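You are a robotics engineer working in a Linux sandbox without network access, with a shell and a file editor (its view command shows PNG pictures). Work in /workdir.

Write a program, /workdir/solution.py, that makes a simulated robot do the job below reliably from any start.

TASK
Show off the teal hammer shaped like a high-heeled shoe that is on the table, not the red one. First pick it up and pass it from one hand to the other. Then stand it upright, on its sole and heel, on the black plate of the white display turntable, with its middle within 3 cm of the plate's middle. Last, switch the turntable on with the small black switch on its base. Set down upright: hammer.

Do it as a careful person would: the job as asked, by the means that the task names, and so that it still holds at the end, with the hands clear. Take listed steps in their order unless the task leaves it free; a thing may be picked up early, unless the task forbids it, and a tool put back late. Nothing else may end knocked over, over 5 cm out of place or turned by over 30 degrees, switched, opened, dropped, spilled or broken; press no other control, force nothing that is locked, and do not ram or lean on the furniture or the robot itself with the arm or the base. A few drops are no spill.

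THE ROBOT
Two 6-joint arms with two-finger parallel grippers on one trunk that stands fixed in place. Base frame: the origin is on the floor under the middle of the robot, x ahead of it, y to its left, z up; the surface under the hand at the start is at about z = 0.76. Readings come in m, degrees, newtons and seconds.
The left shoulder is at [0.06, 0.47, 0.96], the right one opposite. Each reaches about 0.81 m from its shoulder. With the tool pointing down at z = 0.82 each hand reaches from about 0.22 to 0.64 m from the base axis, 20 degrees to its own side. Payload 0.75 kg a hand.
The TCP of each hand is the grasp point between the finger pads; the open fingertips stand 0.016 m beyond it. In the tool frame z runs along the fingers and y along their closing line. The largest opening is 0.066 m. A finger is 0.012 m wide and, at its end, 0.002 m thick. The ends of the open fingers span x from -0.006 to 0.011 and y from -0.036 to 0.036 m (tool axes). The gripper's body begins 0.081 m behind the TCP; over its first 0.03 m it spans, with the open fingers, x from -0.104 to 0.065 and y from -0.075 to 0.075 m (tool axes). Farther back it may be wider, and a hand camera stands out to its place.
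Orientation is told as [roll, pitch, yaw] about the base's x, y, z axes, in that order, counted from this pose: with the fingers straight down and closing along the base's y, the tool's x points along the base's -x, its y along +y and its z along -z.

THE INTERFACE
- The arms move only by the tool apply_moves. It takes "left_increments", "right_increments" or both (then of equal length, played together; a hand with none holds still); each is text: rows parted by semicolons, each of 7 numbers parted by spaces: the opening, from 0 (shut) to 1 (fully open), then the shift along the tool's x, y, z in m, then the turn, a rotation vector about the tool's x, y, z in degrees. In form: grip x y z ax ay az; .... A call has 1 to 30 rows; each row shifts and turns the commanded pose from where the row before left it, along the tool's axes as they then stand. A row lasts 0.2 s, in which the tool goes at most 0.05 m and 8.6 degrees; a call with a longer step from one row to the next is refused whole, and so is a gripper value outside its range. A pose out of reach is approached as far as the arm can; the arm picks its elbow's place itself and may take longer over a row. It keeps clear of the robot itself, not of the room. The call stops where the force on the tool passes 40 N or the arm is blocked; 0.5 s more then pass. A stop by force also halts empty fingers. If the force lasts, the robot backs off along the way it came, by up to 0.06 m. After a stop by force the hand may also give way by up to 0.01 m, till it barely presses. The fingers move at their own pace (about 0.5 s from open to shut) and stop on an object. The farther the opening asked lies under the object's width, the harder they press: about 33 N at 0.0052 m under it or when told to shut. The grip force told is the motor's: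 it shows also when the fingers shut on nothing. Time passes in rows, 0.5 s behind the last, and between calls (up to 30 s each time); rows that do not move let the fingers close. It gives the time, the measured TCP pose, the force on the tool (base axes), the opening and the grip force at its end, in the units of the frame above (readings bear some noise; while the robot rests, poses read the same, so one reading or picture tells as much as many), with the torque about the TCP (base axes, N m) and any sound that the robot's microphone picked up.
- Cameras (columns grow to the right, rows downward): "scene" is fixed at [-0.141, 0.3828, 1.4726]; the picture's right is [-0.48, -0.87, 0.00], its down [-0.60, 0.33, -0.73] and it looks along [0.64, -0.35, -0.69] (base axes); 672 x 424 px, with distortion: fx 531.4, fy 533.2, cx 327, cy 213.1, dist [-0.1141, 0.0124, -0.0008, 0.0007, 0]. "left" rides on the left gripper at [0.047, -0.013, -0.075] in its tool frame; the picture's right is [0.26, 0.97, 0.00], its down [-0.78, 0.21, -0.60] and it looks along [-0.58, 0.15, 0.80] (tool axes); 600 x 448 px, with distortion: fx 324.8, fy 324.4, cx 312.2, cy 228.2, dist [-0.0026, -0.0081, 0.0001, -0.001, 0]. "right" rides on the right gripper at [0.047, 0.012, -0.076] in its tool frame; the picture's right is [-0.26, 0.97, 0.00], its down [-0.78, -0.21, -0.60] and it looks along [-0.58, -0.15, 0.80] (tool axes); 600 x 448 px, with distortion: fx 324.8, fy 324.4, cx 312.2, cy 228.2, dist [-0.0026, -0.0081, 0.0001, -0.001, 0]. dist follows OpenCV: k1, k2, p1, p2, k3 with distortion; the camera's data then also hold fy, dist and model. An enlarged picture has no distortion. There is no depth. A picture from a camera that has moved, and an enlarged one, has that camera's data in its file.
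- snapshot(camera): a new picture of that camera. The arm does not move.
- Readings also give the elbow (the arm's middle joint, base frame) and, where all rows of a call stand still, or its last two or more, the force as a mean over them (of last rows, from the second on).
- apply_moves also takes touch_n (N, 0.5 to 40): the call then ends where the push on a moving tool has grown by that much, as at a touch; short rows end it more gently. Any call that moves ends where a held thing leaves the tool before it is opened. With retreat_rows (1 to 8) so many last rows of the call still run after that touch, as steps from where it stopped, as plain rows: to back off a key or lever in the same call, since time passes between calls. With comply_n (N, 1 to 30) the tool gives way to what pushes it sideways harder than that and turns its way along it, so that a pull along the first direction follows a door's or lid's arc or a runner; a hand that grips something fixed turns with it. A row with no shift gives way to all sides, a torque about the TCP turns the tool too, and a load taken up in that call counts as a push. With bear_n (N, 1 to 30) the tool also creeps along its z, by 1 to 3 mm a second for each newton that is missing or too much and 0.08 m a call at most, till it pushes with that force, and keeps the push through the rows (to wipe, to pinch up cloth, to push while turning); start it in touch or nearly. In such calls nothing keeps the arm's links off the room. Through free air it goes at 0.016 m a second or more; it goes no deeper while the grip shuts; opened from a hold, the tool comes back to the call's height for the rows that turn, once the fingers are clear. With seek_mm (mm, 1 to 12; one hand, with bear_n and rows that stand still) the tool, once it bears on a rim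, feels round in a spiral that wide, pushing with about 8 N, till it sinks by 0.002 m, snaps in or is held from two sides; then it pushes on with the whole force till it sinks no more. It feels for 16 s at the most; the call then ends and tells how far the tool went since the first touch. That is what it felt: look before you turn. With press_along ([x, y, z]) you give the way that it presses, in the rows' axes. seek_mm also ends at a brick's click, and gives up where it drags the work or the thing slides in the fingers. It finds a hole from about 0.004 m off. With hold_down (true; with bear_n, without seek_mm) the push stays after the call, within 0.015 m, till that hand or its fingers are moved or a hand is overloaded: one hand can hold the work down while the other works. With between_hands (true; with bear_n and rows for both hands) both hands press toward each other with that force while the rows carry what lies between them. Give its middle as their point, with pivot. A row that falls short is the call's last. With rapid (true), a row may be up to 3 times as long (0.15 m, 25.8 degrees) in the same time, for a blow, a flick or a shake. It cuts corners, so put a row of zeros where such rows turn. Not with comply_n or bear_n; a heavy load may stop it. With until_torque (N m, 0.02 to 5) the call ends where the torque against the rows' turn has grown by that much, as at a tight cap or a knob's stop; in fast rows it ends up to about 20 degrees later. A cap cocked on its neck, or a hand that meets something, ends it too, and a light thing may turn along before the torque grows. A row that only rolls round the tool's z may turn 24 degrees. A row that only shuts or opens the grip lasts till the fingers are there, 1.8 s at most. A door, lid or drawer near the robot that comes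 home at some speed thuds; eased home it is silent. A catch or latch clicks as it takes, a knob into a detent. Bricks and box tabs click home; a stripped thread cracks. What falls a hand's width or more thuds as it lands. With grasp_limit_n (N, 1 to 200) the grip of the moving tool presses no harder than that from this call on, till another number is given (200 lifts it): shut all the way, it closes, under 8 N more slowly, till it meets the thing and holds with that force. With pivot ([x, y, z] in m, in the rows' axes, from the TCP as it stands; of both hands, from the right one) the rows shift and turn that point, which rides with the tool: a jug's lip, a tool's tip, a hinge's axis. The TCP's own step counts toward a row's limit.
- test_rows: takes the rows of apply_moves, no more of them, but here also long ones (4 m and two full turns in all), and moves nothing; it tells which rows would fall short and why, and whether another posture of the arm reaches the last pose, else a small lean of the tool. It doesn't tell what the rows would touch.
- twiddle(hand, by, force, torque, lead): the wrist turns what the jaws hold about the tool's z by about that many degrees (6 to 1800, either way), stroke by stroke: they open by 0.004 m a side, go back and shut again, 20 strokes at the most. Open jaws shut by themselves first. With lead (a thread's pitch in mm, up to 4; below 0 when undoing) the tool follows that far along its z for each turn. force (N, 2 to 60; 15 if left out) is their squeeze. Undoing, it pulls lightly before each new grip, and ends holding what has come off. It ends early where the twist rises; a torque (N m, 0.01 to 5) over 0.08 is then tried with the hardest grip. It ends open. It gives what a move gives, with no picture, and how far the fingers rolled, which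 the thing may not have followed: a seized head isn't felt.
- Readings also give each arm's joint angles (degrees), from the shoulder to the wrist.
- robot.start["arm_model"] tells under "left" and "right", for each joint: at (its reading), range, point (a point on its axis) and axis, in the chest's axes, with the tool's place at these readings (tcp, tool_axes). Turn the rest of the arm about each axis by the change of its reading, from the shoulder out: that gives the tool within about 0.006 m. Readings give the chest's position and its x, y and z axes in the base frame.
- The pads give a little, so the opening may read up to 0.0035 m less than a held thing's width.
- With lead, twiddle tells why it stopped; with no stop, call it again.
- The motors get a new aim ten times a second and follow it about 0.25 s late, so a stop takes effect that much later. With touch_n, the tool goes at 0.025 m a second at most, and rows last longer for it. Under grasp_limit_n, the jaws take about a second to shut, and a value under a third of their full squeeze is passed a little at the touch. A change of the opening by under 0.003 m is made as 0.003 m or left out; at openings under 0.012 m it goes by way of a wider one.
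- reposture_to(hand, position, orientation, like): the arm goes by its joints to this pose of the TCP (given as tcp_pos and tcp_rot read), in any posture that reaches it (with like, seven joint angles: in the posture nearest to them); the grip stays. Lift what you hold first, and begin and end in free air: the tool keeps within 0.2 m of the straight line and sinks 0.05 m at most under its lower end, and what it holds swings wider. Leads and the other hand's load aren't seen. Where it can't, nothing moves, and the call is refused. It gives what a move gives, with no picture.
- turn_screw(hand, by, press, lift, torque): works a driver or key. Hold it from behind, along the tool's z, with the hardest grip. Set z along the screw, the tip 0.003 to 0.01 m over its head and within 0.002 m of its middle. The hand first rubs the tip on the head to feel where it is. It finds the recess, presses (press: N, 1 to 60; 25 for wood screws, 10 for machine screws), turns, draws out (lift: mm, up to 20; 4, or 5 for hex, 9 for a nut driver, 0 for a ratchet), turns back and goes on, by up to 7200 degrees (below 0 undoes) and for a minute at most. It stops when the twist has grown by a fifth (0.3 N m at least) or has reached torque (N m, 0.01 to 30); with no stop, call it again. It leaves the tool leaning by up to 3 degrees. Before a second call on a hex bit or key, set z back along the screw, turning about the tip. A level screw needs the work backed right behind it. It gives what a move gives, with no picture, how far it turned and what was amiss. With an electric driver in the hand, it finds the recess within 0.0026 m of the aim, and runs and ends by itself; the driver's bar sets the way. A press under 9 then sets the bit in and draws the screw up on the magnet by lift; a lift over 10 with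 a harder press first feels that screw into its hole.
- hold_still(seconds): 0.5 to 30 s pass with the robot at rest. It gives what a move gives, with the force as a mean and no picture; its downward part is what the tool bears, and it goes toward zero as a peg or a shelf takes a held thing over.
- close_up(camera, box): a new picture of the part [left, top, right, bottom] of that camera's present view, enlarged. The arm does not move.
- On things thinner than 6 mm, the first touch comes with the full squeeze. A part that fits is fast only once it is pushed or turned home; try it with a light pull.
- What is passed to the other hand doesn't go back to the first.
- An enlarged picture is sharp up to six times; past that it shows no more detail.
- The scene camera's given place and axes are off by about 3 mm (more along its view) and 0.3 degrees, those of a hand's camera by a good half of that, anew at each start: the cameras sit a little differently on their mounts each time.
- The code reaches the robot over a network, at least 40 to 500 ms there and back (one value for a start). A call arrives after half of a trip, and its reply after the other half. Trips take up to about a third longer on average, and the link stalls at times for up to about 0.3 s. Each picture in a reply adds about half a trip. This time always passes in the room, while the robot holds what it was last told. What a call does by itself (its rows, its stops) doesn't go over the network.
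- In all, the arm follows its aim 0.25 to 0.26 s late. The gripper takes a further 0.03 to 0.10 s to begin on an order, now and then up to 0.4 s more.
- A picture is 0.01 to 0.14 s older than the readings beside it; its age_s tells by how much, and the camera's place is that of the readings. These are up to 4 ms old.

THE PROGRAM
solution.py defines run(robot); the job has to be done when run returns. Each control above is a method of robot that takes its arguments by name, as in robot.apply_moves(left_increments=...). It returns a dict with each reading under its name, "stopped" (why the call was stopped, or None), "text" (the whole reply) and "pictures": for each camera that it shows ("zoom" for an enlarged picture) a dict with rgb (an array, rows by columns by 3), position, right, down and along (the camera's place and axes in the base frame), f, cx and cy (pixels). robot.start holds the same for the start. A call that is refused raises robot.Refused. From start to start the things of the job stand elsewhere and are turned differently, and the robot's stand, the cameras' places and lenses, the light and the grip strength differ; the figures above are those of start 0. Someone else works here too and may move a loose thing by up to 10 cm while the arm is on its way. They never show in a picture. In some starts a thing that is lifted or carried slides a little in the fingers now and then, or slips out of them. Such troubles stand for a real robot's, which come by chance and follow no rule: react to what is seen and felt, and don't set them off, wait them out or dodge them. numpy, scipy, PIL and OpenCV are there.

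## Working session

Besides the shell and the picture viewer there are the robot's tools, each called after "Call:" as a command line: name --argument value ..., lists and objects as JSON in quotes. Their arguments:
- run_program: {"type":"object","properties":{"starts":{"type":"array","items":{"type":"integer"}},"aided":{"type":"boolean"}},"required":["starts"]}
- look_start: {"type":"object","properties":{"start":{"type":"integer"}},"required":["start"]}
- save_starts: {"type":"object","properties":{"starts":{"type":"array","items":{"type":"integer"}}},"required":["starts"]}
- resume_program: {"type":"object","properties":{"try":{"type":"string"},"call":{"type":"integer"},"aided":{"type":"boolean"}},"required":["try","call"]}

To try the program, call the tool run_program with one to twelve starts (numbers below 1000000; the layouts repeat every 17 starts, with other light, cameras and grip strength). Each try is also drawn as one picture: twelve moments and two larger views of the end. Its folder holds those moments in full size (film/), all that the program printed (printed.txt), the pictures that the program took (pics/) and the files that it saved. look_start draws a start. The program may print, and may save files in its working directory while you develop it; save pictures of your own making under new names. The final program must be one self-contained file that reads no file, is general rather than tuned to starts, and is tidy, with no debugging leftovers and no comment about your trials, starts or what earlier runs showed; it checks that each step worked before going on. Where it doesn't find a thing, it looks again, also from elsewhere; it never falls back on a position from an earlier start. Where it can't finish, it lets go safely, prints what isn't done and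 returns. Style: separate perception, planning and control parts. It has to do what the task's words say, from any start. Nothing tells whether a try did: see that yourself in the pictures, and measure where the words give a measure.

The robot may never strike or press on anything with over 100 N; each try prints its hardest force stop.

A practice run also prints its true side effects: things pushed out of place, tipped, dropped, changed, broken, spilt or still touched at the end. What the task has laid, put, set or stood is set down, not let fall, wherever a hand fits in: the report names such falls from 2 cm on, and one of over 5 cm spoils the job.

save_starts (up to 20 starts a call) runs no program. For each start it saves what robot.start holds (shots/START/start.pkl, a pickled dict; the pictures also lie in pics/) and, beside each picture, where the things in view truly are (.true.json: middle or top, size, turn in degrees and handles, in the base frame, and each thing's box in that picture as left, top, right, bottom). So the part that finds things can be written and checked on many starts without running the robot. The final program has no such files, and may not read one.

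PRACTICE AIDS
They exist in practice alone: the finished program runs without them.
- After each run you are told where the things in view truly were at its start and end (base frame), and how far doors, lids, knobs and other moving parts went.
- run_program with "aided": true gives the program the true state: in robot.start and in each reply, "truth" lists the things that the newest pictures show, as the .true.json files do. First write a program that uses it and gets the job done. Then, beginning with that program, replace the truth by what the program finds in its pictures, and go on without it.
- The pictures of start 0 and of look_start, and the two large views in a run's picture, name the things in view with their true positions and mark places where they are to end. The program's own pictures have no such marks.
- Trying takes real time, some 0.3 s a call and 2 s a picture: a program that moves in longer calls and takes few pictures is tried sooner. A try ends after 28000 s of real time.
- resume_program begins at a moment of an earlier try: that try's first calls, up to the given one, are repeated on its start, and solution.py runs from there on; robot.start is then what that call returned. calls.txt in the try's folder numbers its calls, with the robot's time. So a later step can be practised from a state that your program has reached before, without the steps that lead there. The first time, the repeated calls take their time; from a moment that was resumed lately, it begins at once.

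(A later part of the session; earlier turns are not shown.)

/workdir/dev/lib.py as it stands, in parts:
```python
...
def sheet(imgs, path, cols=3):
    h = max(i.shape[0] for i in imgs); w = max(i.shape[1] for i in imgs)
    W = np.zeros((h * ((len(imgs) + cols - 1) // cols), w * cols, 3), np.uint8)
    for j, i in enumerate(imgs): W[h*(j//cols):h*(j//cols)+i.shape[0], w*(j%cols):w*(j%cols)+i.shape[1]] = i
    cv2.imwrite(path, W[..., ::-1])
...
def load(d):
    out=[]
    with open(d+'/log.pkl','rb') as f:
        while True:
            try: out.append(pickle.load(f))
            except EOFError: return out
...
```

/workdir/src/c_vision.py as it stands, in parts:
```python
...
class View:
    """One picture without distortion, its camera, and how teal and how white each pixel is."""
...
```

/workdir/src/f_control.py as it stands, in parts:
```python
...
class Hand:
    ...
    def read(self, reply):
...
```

```bash
cd /workdir && cat dev/lib.py dev/logtail.py dev/build.py dev/e3.py
```

```text
import glob, os
_ns = {}
for f in sorted(glob.glob('/workdir/src/[a-y]_*.py')):
    exec(compile(open(f).read(), f, 'exec'), globals())
np.set_printoptions(precision=4, suppress=True, linewidth=160)
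def draw(view, mesh, T, scale=1, img=None):
    img = view.rgb.copy() if img is None else img
    if scale != 1 and img.shape == view.rgb.shape: img = cv2.resize(img, None, fx=scale, fy=scale, interpolation=cv2.INTER_CUBIC)
    C = inverse(view.pose) @ T
    o = outline(mesh, C, view, 400)
    if o is not None and len(o.points):
        for p, t in zip(view.distorted(view.pixels(apply(C, o.points))), o.teal):
            q = (p + 0.5) * scale - 0.5
            cv2.circle(img, (int(round(q[0])), int(round(q[1]))), 1, (255, 255, 0) if t else (255, 0, 255), -1)
    return img
def sheet(imgs, path, cols=3):
    h = max(i.shape[0] for i in imgs); w = max(i.shape[1] for i in imgs)
    W = np.zeros((h * ((len(imgs) + cols - 1) // cols), w * cols, 3), np.uint8)
    for j, i in enumerate(imgs): W[h*(j//cols):h*(j//cols)+i.shape[0], w*(j%cols):w*(j%cols)+i.shape[1]] = i
    cv2.imwrite(path, W[..., ::-1])
import pickle
def load(d):
    out=[]
    with open(d+'/log.pkl','rb') as f:
        while True:
            try: out.append(pickle.load(f))
            except EOFError: return out
def thing(reply, name):
    c = [t for t in reply['truth'] if t['name'] == name]
    return max(c, key=lambda t: t['centre'][1]) if c else None
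def last(k=1): return sorted(glob.glob('/workdir/runs/*'), key=os.path.getmtime)[-k]
def text(img, s):
    cv2.putText(img, s, (5, 18), cv2.FONT_HERSHEY_SIMPLEX, 0.55, (255, 255, 0), 1, cv2.LINE_AA); return img
import pickle as _pickle
np.set_printoptions(precision=4, suppress=True, linewidth=200)
class Logged:
    def __init__(self, robot):
        self._r = robot; self.start = robot.start; self.Refused = robot.Refused; self.log = []; self.tag = ''
        self._keep('start', {}, robot.start)
    def _keep(self, name, args, reply):
        self.log.append((self.tag, name, args, reply))
        with open('log.pkl', 'ab') as f: _pickle.dump(self.log[-1], f)
    def __getattr__(self, name):
        def call(**k):
            r = getattr(self._r, name)(**k); self._keep(name, k, r); return r
        return call
def note(*a):
    with open('notes.txt', 'a') as f: print(*a, file=f)
def thing(reply, name, teal=True):
    c = [t for t in reply['truth'] if t['name'] == name]
    return max(c, key=lambda t: t['centre'][1]) if c else None
def zoom(robot, centre, half):
    v = View(robot.start['pictures']['scene']); loc = apply(inverse(v.pose), centre)
    u, w = v.distorted(v.pixels(loc[None]))[0]; a = min(half * v.focal[0] / loc[2], 211); b = a * 672 / 424
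    u = np.clip(u, b, 672 - b); w = np.clip(w, a, 424 - a)
    return robot.close_up(camera='scene', box=[int(u-b), int(w-a), int(u+b), int(w+a)])
def settle(h, T, tag, tol=0.002, n=4, **k):
    h.robot.tag = tag
    r = h.go(T, **k)
    for i in range(n):
        e = T[:3,3] - h.pose[:3,3]
        if np.linalg.norm(e) < tol: break
        r = h.go(shifted(h.command, e))
    note(tag, r['time'], 'n', i, 'err', (1000*(h.pose[:3,3]-T[:3,3])).round(1), turn_between(T, h.pose).round(1), 'F', h.force, 'op', h.opening, r['stopped'], h.joints)
    return r
def track(h, guess, mesh=None, pivot=None):
    mesh = mesh or SHOE
    v = View(h.robot.snapshot(camera=h.side)['pictures'][h.side])
    v.pose = shifted(v.pose, h.pose[:3,:3] @ h.cam)
    gs = [turned(guess, a*pivot[:3,1], pivot[:3,3]) for a in range(-60,61,10)] if pivot is not None else [guess]
    c = sorted((slide(mesh, g, v, 36) for g in gs), key=lambda x: -x[0])[:3]
    s = c[0][0]
    f = max((align(mesh, g, [v], 0.02, 10) for _, g in c), key=lambda f: f.match)
    note('  track', h.side, round(s,2), round(f.match,2), round(f.spread,4), (1000*(f.pose[:3,3]-guess[:3,3])).round(1), turn_between(guess, f.pose).round(1))
    cv2.imwrite(f'tr_{len(h.robot.log):03d}.png', draw(v, mesh, f.pose)[..., ::-1])
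    return f.pose
def grip(h, g, n=2, **k):
    h.grip = g
    r = h.robot.apply_moves(**{h.side+'_increments': ';'.join([f'{g} 0 0 0 0 0 0']*n)}, **k); h.read(r)
    note('grip', h.side, g, h.opening, r[h.side+'_grip_force'], r['stopped']); return r
def draw(view, mesh, T):
    img = view.rgb.copy(); C = inverse(view.pose) @ T; o = outline(mesh, C, view, 200)
    if o is not None:
        for p, t in zip(view.distorted(view.pixels(apply(C, o.points))), o.teal):
            cv2.circle(img, (int(round(p[0])), int(round(p[1]))), 1, (255, 255, 0) if t else (255, 0, 255), -1)
    return img
def true_shoe(robot, tag):
    r = robot.snapshot(camera='scene'); t = thing(r, 'shoe hammer'); note('  truth', tag, {k: t[k] for k in t if k not in ('name','size')}); return t
def calib(h):
    w = View(h.robot.start['pictures'][h.side]); w.white = np.clip((90-cv2.GaussianBlur(w.rgb.astype(np.float32),(0,0),.7).max(-1))/70,0,1)
    m = finger_mesh(h.opening, WHITE)
    f = align(m, h.pose, [w], 0.004, 0.1, (20,14,10,6,4,3,3))
    h.cam = -(inverse(h.pose)@f.pose)[:3,3]; note('calib', h.side, h.cam, f.match)
import sys, glob
parts = [open(f).read() for f in sorted(glob.glob('/workdir/src/[a-y]_*.py'))]
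if len(sys.argv) > 1:
    parts += [open(f).read() for f in sys.argv[1:]]
else:
    parts += [open('/workdir/src/z_run.py').read()]
open('/workdir/solution.py', 'w').write(''.join(parts).rstrip() + '\n')
def run(robot):
    robot = Logged(robot)
    L, R = Hand(robot, 'left'), Hand(robot, 'right'); calib(L); calib(R)
    R.go(tool_pose((0.3,-0.15,1.0),55,30))
    N = lambda *a: open('sum.txt','a').write(' '.join(map(str,a))+'\n')
    home = None
    for x, z, b, deep in [(-0.034,0.051,-30,0),(-0.028,0.045,-30,0),(-0.040,0.056,-30,0),(-0.046,0.060,-30,0),(-0.034,0.051,-30,0.006),(-0.034,0.051,-30,0.012),(-0.034,0.051,-30,0.02),
            (-0.066,0.068,38,0),(-0.066,0.068,38,0.006),(-0.066,0.068,38,0.012),(-0.066,0.068,38,0.018),(-0.070,0.062,38,0.006),(-0.060,0.067,38,0.003),(-0.066,0.068,25,0.008)]:
        GL = tool_pose((x,0,z),0,b)@pose((-0.0035,0,deep))
        for k in range(3):
            t = true_shoe(robot, 'a'); S = pose((*t['centre'][:2], 0.76), (0,0,t['yaw']))
            if t['tilt'] > 5: return
            settle(L, S@GL@pose((0,0,-0.08)), 'pre', 0.004)
            S = track(L, S)
            settle(L, S@GL@pose((0,0,-0.045)), 'pre2', 0.004)
            S = track(L, S)
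            if np.linalg.norm(np.subtract(true_shoe(robot, 'b')['centre'], t['centre'])) < 0.003: break
        settle(L, S@GL, 'at'); C = L.command
        r = grip(L, 0); t0 = true_shoe(robot, 'closed'); z0 = L.pose[2,3]; P0 = L.pose
        r1 = settle(L, shifted(L.command,(0,0,0.06)), 'lift', 1)
        t1 = true_shoe(robot, 'lifted')
        L.go(shifted(L.command,(0,0,0.03)), step=0.05); L.go(shifted(L.command,(0,0,-0.03)), step=0.05)
        t2 = true_shoe(robot, 'later')
        N(x, z, b, deep, 'open', r['left_opening'], L.opening, r['left_grip_force'], 'lift', round(L.pose[2,3]-z0,3), 'tilt', t0['tilt'], t1['tilt'], t2['tilt'], 'dcentre', np.round(np.subtract(t1['centre'], t0['centre']),3), 'hand', turn_between(P0, L.pose).round(1), r1['stopped'])
        home = C[:3,3]+[0,0,0] if home is None else home
        L.go(shifted(C, (0.45-t['centre'][0], 0.36-t['centre'][1], 0.05))); L.go(shifted(L.command, (0,0,-0.052)), step=0.015); grip(L, 1)
        L.go(shifted(L.command@pose((0,0,-0.06)), (0,0,0.04)))
```

```bash
cd /workdir && cat > /tmp/t.py <<'E'
exec(open('/workdir/dev/lib.py').read())
s = pickle.load(open('shots/0/start.pkl','rb'))
print({k:(v if k not in('pictures','arm_model') else '...') for k,v in s.items()})
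print(s['arm_model'])
print({k:(v if k!='rgb' else v.shape) for k,v in s['pictures']['scene'].items()})
import json
print(os.listdir('shots/0'), os.listdir('shots/0/pics'))
for f in glob.glob('shots/0/pics/*scene*true.json'): print(open(f).read())
E
python3 /tmp/t.py; cat dev/box.py; cat dev/lag.py; ls runs/008_start8 runs/008_start8/film; head -30 runs/008_start8/calls.txt
```

```text
{'stopped': None, 'text': 'time: 0.0\nleft_tcp_pos: [0.2946, 0.3347, 1.0495]\nleft_tcp_rot: [0.1, 0.4, -0.1]\nleft_wrist_force: [-0.3, 0.4, 0.2]\nleft_wrist_torque: [-0.06, -0.06, 0.01]\nleft_opening: 0.066\nleft_grip_force: 0.0\nleft_joint angles: [29.9, -16.4, 0.0, 109.3, 0.1, 87.5, 29.8]\nleft_elbow: [0.0361, 0.484, 1.265]\nright_tcp_pos: [0.3533, -0.0181, 0.9808]\nright_tcp_rot: [-0.7, 0.4, 0.2]\nright_wrist_force: [-0.1, -0.5, -0.4]\nright_wrist_torque: [-0.03, 0.01, -0.03]\nright_opening: 0.066\nright_grip_force: 0.1\nright_joint angles: [57.0, 41.6, 0.0, 41.5, 0.0, 97.7, 56.8]\nright_elbow: [0.1932, -0.266, 1.1452]\nchest position: [-0.0, -0.0002, 0.96]\nchest axes: [[1.0, 0.0, 0.0], [0.0, 1.0, 0.0], [0.0, 0.0, 1.0]]', 'time': 0.0, 'left_tcp_pos': [0.2946, 0.3347, 1.0495], 'left_tcp_rot': [0.1, 0.4, -0.1], 'left_wrist_force': [-0.3, 0.4, 0.2], 'left_wrist_torque': [-0.06, -0.06, 0.01], 'left_opening': 0.066, 'left_grip_force': 0.0, 'left_joint angles': [29.9, -16.4, 0.0, 109.3, 0.1, 87.5, 29.8], 'left_elbow': [0.0361, 0.484, 1.265], 'right_tcp_pos': [0.3533, -0.0181, 0.9808], 'right_tcp_rot': [-0.7, 0.4, 0.2], 'right_wrist_force': [-0.1, -0.5, -0.4], 'right_wrist_torque': [-0.03, 0.01, -0.03], 'right_opening': 0.066, 'right_grip_force': 0.1, 'right_joint angles': [57.0, 41.6, 0.0, 41.5, 0.0, 97.7, 56.8], 'right_elbow': [0.1932, -0.266, 1.1452], 'chest position': [-0.0, -0.0002, 0.96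], 'chest axes': [[1.0, 0.0, 0.0], [0.0, 1.0, 0.0], [0.0, 0.0, 1.0]], 'pictures': '...', 'arm_model': '...'}
{'left': {'at': [29.9, -16.36, 0.0, 109.35, 0.11, 87.48, 29.79], 'range': [[-175.0, 175.0], [-104.0, 70.0], [0.0, 0.0], [2.0, 178.0], [-175.0, 175.0], [-105.0, 126.0], [-175.0, 175.0]], 'point': [[0.06, 0.47, -0.048], [0.06, 0.47, 0.0], [0.06, 0.47, 0.0], [0.0363, 0.4836, 0.3046], [0.2094, 0.3841, 0.2942], [0.296, 0.3343, 0.289], [0.2952, 0.3346, 0.1842]], 'axis': [[0.0, 0.0, -1.0], [0.4984, 0.8669, 0.0], [0.0, 0.0, 0.0], [0.4984, 0.8669, 0.0], [-0.8658, 0.4978, 0.0521], [0.4983, 0.867, -0.0018], [0.008, -0.0025, 1.0]], 'slides': [False, False, False, False, False, False, False], 'tcp': [0.2945, 0.3348, 0.0892], 'tool_axes': [[-1.0, 0.0009, 0.0072], [0.001, 1.0, 0.0025], [-0.0072, 0.0025, -1.0]]}, 'right': {'at': [57.03, 41.61, 0.0, 41.54, 0.0, 97.68, 56.82], 'range': [[-175.0, 175.0], [-104.0, 70.0], [0.0, 0.0], [2.0, 178.0], [-175.0, 175.0], [-105.0, 126.0], [-175.0, 175.0]], 'point': [[0.06, -0.47, -0.0481], [0.06, -0.47, 0.0], [0.06, -0.47, 0.0], [0.1926, -0.2655, 0.1848], [0.3007, -0.0989, 0.2086], [0.3547, -0.0156, 0.2206], [0.3539, -0.0169, 0.1158]], 'axis': [[0.0, 0.0, 1.0], [-0.839, 0.5441, 0.0], [0.0, 0.0, 0.0], [-0.839, 0.5441, 0.0], [0.5403, 0.833, 0.1193], [-0.839, 0.5441, 0.0], [-0.0078, -0.0121, -0.9999]], 'slides': [False, False, False, False, False, False, False], 'tcp': [0.3532, -0.018, 0.0208], 'tool_axes': [[-1.0, -0.003, 0.0071], [-0.0031, 0.9999, -0.0121], [-0.007, -0.0121, -0.9999]]}}
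{'position': array([-0.141 ,  0.3828,  1.4726]), 'right': array([-0.4844, -0.8749,  0.    ]), 'down': array([-0.6015,  0.333 , -0.7262]), 'along': array([ 0.6353, -0.3517, -0.6875]), 'f': 531.4, 'cx': 327.0, 'cy': 213.1, 'fy': 533.2, 'dist': array([-0.1141,  0.0124, -0.0008,  0.0007,  0.    ]), 'model': 'radial', 'age_s': 0.046, 'rgb': (424, 672, 3)}
['start.pkl', 'pics'] ['000_scene.png', '000_left.json', '000_left.png', '000_scene.json', '000_scene.true.json', '000_right.true.json', '000_right.png', '000_left.true.json', '000_right.json']
{"time_s": 0.0, "things": [{"name": "shoe hammer", "centre": [0.384, 0.336, 0.798], "size": [0.168, 0.047, 0.076], "yaw": 0.0, "tilt": 0, "foot_top_z": [0.76, 0.836], "box": [171, 286, 215, 367]}, {"name": "turntable top", "top": [0.47, 0.1, 0.801], "size": [0.12, 0.12], "yaw": 180.0}, {"name": "turntable switch", "centre": [0.375, 0.101, 0.784], "moves": "turns", "axis": [1.0, 0.0, 0.0], "pivot": [0.375, 0.1, 0.781], "now": -10.0, "shut_open": [-10.0, 10.0], "box": [315, 260, 333, 275]}, {"name": "turntable plate", "centre": [0.47, 0.1, 0.797], "moves": "turns", "axis": [0.0, 0.0, 1.0], "pivot": [0.47, 0.1, 0.794], "now": 0.0, "shut_open": [0.0, 360.0], "box": [257, 197, 341, 260]}, {"name": "display turntable", "centre": [0.45, 0.1, 0.776], "size": [0.196, 0.156, 0.032], "yaw": 180.0, "tilt": 0, "foot_top_z": [0.76, 0.792], "box": [256, 226, 345, 290]}, {"name": "shoe hammer", "centre": [0.435, -0.24, 0.798], "size": [0.168, 0.047, 0.076], "yaw": 0.0, "tilt": 0, "foot_top_z": [0.76, 0.836], "box": [431, 167, 495, 218]}, {"name": "stock box lid", "centre": [0.4, -0.426, 0.815], "size": [0.158, 0.118, 0.02], "yaw": -89.0, "tilt": 0, "foot_top_z": [0.805, 0.825], "box": [494, 126, 589, 187]}]}
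import sys; sys.path.insert(0,'/workdir/dev')
from lib import *
def boxes(op):
    b=[(-28,35,-75,75,-111,-81),(35,65,-25,25,-95,-66),(-104,-28,-24,24,-135,-81),(-28,30,-32,32,-225,-111)]
    for x0,x1,t,z0,z1 in [(-4,11,6.5,4,16),(-7,14,12,-10,4),(-10,17,19,-25,-10),(-18,25,28,-50,-25),(-25,30,35,-81,-50)]:
        for s in (1,-1): b.append((x0,x1,s*op*500,s*(op*500+t),z0,z1))
    return np.array(b).reshape(-1,3,2)/1000
def over(v,T,op,k=1.5):
    im=cv2.resize(np.clip(v.rgb*1.5,0,255).astype(np.uint8),None,fx=k,fy=k)
    for b in boxes(op):
        c=np.array([[b[0,i],b[1,j],b[2,l]] for i in (0,1) for j in (0,1) for l in (0,1)])
        p=(v.distorted(v.pixels(apply(inverse(v.pose)@T,c)))*k).astype(np.int32)
        cv2.polylines(im,[cv2.convexHull(p)],True,(255,255,0),1,cv2.LINE_AA)
    return im
log=load('runs/006_start8'); h=Hand.__new__(Hand); h.side='left'; ims=[]
for tag,n,a,r in log:
    h.read(r)
    if n=='close_up': ims.append(over(View(r['pictures']['zoom']),turned(shifted(h.pose,(0,0.004,0)),(0.2,0,-4.7),h.pose[:3,3]),h.opening))
sheet([ims[0][:,150:750],ims[1][:,:800]],'dev/o.png',2)
# platform and table edges
def tri(obs):
    A=np.zeros((3,3));b=np.zeros(3)
    for i,uv in obs:
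        p=pickle.load(open(f'shots/{i}/start.pkl','rb'))['pictures']['scene']; v=View(p)
        K=np.array([[v.focal[0],0,v.centre[0]],[0,v.focal[1],v.centre[1]],[0,0,1]])
        d=unit(v.pose[:3,:3]@np.r_[cv2.undistortPoints(np.array([[uv]],float),K,v.distortion)[0,0],1]); M=np.eye(3)-np.outer(d,d);A+=M;b+=M@v.pose[:3,3]
        if len(obs)==1: return v.pose[:3,3]+d*(0.76-v.pose[2,3])/d[2]
    return np.linalg.solve(A,b)
print('platform corner',tri([(1,(1166-672,109)),(3,(558,646-424)),(7,(1297-672,1056-848)),(9,(561,180))]))
print('table edges',tri([(3,(300,648-424))]),tri([(3,(100,770-424))]),tri([(4,(759-672,523-424))]),tri([(4,(673-672,609-424))]))
import sys; sys.path.insert(0,'/workdir/dev')
from lib import *
def series(d, side):
    log=load(d); st=log[0][3]; K=Kinematics(st,side); h=Hand.__new__(Hand); h.side=side; h.read(st); C=h.pose.copy()
    def q(T):
        r=K.solve(T)
        return None if r is None else np.r_[heading(r[1]-K.shoulder), r[2]]
    prev=q(C); out=[]
    for tag,n,a,r in log[1:]:
        if n!='apply_moves' or side+'_increments' not in a: continue
        for row in a[side+'_increments'].split(';'):
            v=[float(x) for x in row.split()]; C=C@pose(v[1:4],v[4:])
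        h.read(r)
        if r['stopped']: C=h.pose.copy(); continue
        qc,qm=q(C),q(h.pose)
        if qc is None or qm is None: continue
        out.append((qm-prev,qc-qm,h.opening)); prev=qm
    return out
for d,s in [('runs/008_start8','left'),('runs/007_start3','left'),('runs/006_start8','right'),('runs/005_start0','right'),('runs/005_start0','left')]:
    o=series(d,s); mv=np.array([x[0] for x in o]); lag=np.array([x[1] for x in o]); op=np.array([x[2] for x in o])
    print(d,s,len(o))
    for held in (0,1):
      if ((op<0.05)==held).sum()<3: continue
      for sg in (1,-1):
        row=[]
        for j in range(6):
            m=(sg*mv[:,j]>0.4)&((op<0.05)==held)
            row.append('%5.2f/%.2f'%(np.median(lag[m,j]),1.48*np.median(abs(lag[m,j]-np.median(lag[m,j])))) if m.sum() else '    -     ')
        print('  held',held,sg,' '.join(row))
runs/008_start8:
calls.txt
film
film.png
log.pkl
notes.txt
pics
printed.txt
solution.py
sum.txt
tr_005.png
tr_008.png
tr_013.png
tr_015.png
tr_032.png
tr_035.png
tr_052.png
tr_057.png
tr_077.png
tr_079.png
tr_099.png
tr_101.png
tr_121.png
tr_123.png
tr_143.png
tr_146.png
tr_163.png
tr_165.png
tr_183.png
tr_186.png
tr_204.png
tr_206.png
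tr_224.png
tr_226.png
tr_243.png
tr_245.png
tr_263.png
tr_266.png
tr_283.png
tr_285.png

runs/008_start8/film:
00_0s.png
01_29s.png
02_52s.png
03_83s.png
04_116s.png
05_139s.png
06_151s.png
07_167s.png
08_187s.png
09_202s.png
10_207s.png
11_215s.png
1 2.7 s apply_moves
2 2.8 s snapshot
3 4.4 s apply_moves
4 4.5 s snapshot
5 5.5 s apply_moves
6 6.3 s apply_moves
7 6.3 s snapshot
8 6.5 s snapshot
9 6.6 s snapshot
10 8.2 s apply_moves
11 8.9 s apply_moves
12 9.0 s snapshot
13 10.1 s apply_moves
14 10.1 s snapshot
15 10.3 s snapshot
16 11.3 s apply_moves
17 12.0 s apply_moves
18 13.4 s apply_moves
19 13.5 s snapshot
20 14.6 s apply_moves
21 14.7 s snapshot
22 15.5 s apply_moves
23 16.2 s apply_moves
24 16.3 s snapshot
25 17.5 s apply_moves
26 18.9 s apply_moves
27 20.4 s apply_moves
28 21.6 s apply_moves
29 21.7 s snapshot
30 22.5 s apply_moves
```

View /workdir/dev/scenes0.png

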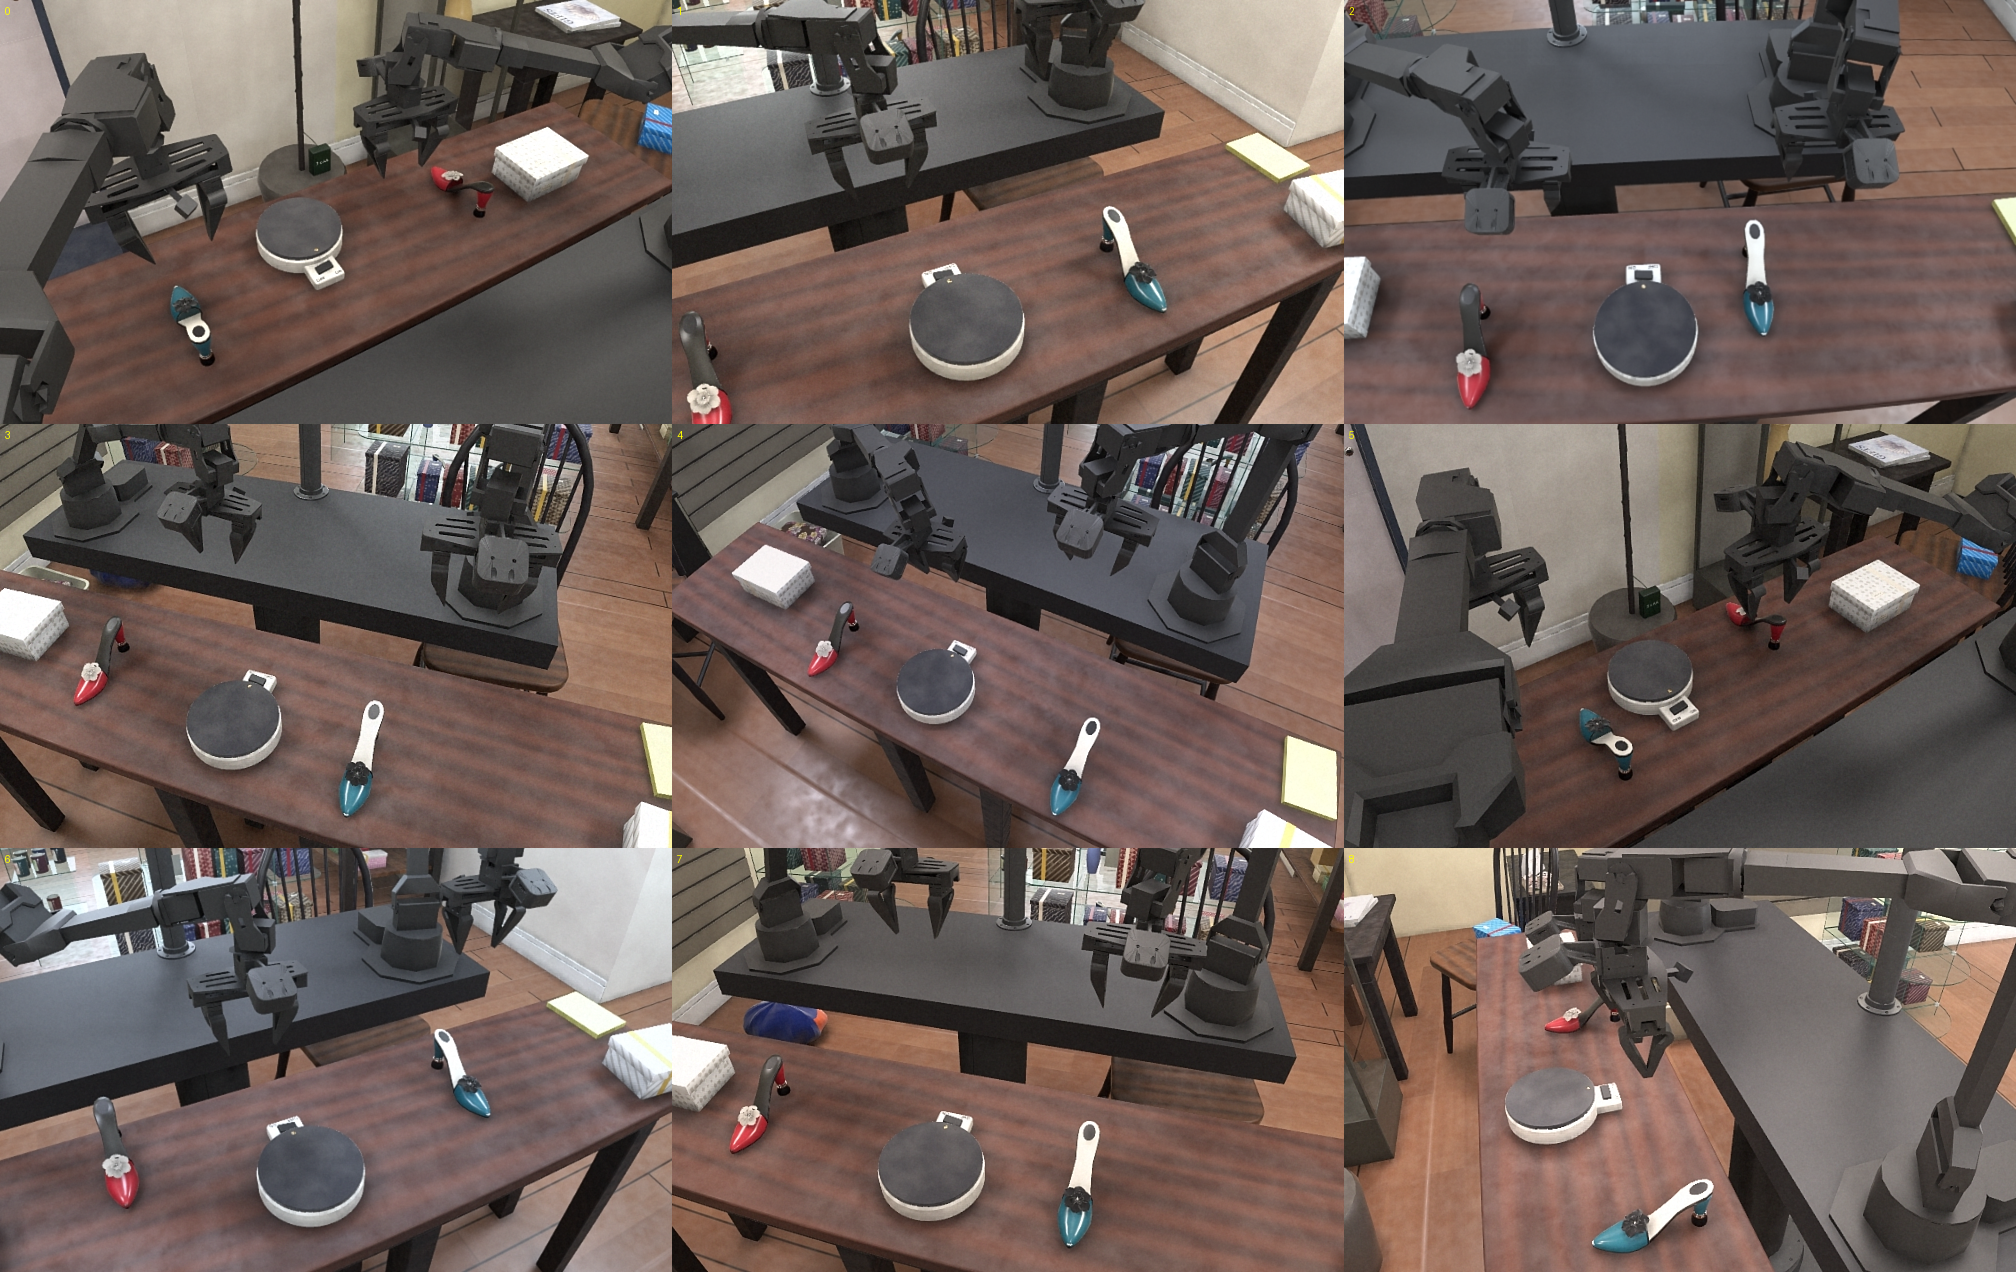

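```bash
cd /workdir && cat > /tmp/t.py <<'E'
exec(open('/workdir/dev/lib.py').read())
ims=[]
for i in (0,2,3,5,9,12):
    s = pickle.load(open(f'shots/{i}/start.pkl','rb'))
    for c in ('right',):
        v=View(s['pictures'][c]); sm=cv2.GaussianBlur(v.rgb.astype(np.float32),(0,0),0.7)
        w=np.clip(1-3*(sm[...,0]-sm[...,2])/(sm[...,0]+20),0,1.3)/1.3
        ims+= [cv2.resize(v.rgb,None,fx=.66,fy=.66), cv2.resize(np.dstack([w*255]*3).astype(np.uint8),None,fx=.66,fy=.66)]
sheet(ims,'dev/o.png',4)
E
python3 /tmp/t.py
```

```text
(no output)
```

View /workdir/dev/o.png

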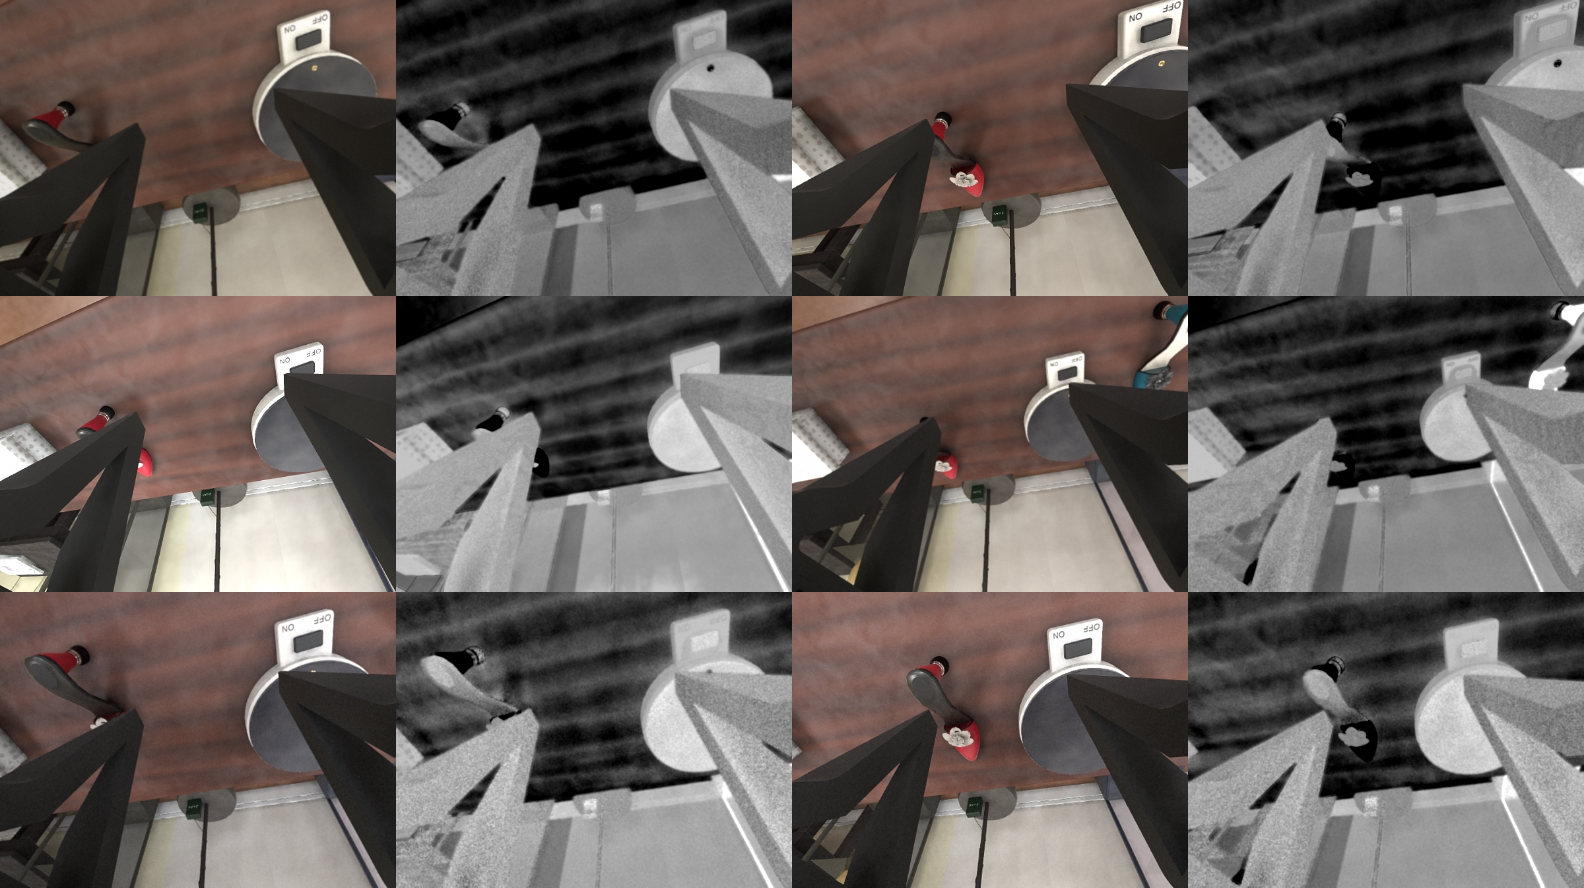

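Call:
save_starts --starts '[100,101,102,103,104,105,106,107,108,109,110,111,112,113,114,115,116,117,118,119]'

```text
shots/100: start.pkl, pics/000_scene.true.json, pics/000_right.true.json, pics/000_left.true.json
shots/101: start.pkl, pics/000_scene.true.json, pics/000_right.true.json, pics/000_left.true.json
shots/102: start.pkl, pics/000_scene.true.json, pics/000_right.true.json, pics/000_left.true.json
shots/103: start.pkl, pics/000_scene.true.json, pics/000_right.true.json, pics/000_left.true.json
shots/104: start.pkl, pics/000_scene.true.json, pics/000_right.true.json, pics/000_left.true.json
shots/105: start.pkl, pics/000_scene.true.json, pics/000_right.true.json, pics/000_left.true.json
shots/106: start.pkl, pics/000_scene.true.json, pics/000_right.true.json, pics/000_left.true.json
shots/107: start.pkl, pics/000_scene.true.json, pics/000_right.true.json, pics/000_left.true.json
shots/108: start.pkl, pics/000_scene.true.json, pics/000_right.true.json, pics/000_left.true.json
shots/109: start.pkl, pics/000_scene.true.json, pics/000_right.true.json, pics/000_left.true.json
shots/110: start.pkl, pics/000_scene.true.json, pics/000_right.true.json, pics/000_left.true.json
shots/111: start.pkl, pics/000_scene.true.json, pics/000_right.true.json, pics/000_left.true.json
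shots/112: start.pkl, pics/000_scene.true.json, pics/000_right.true.json, pics/000_left.true.json
shots/113: start.pkl, pics/000_scene.true.json, pics/000_right.true.json, pics/000_left.true.json
shots/114: start.pkl, pics/000_scene.true.json, pics/000_right.true.json, pics/000_left.true.json
shots/115: start.pkl, pics/000_scene.true.json, pics/000_right.true.json, pics/000_left.true.json
shots/116: start.pkl, pics/000_scene.true.json, pics/000_right.true.json, pics/000_left.true.json
shots/117: start.pkl, pics/000_scene.true.json, pics/000_right.true.json, pics/000_left.true.json
shots/118: start.pkl, pics/000_scene.true.json, pics/000_right.true.json, pics/000_left.true.json
shots/119: start.pkl, pics/000_scene.true.json, pics/000_right.true.json, pics/000_left.true.json
```

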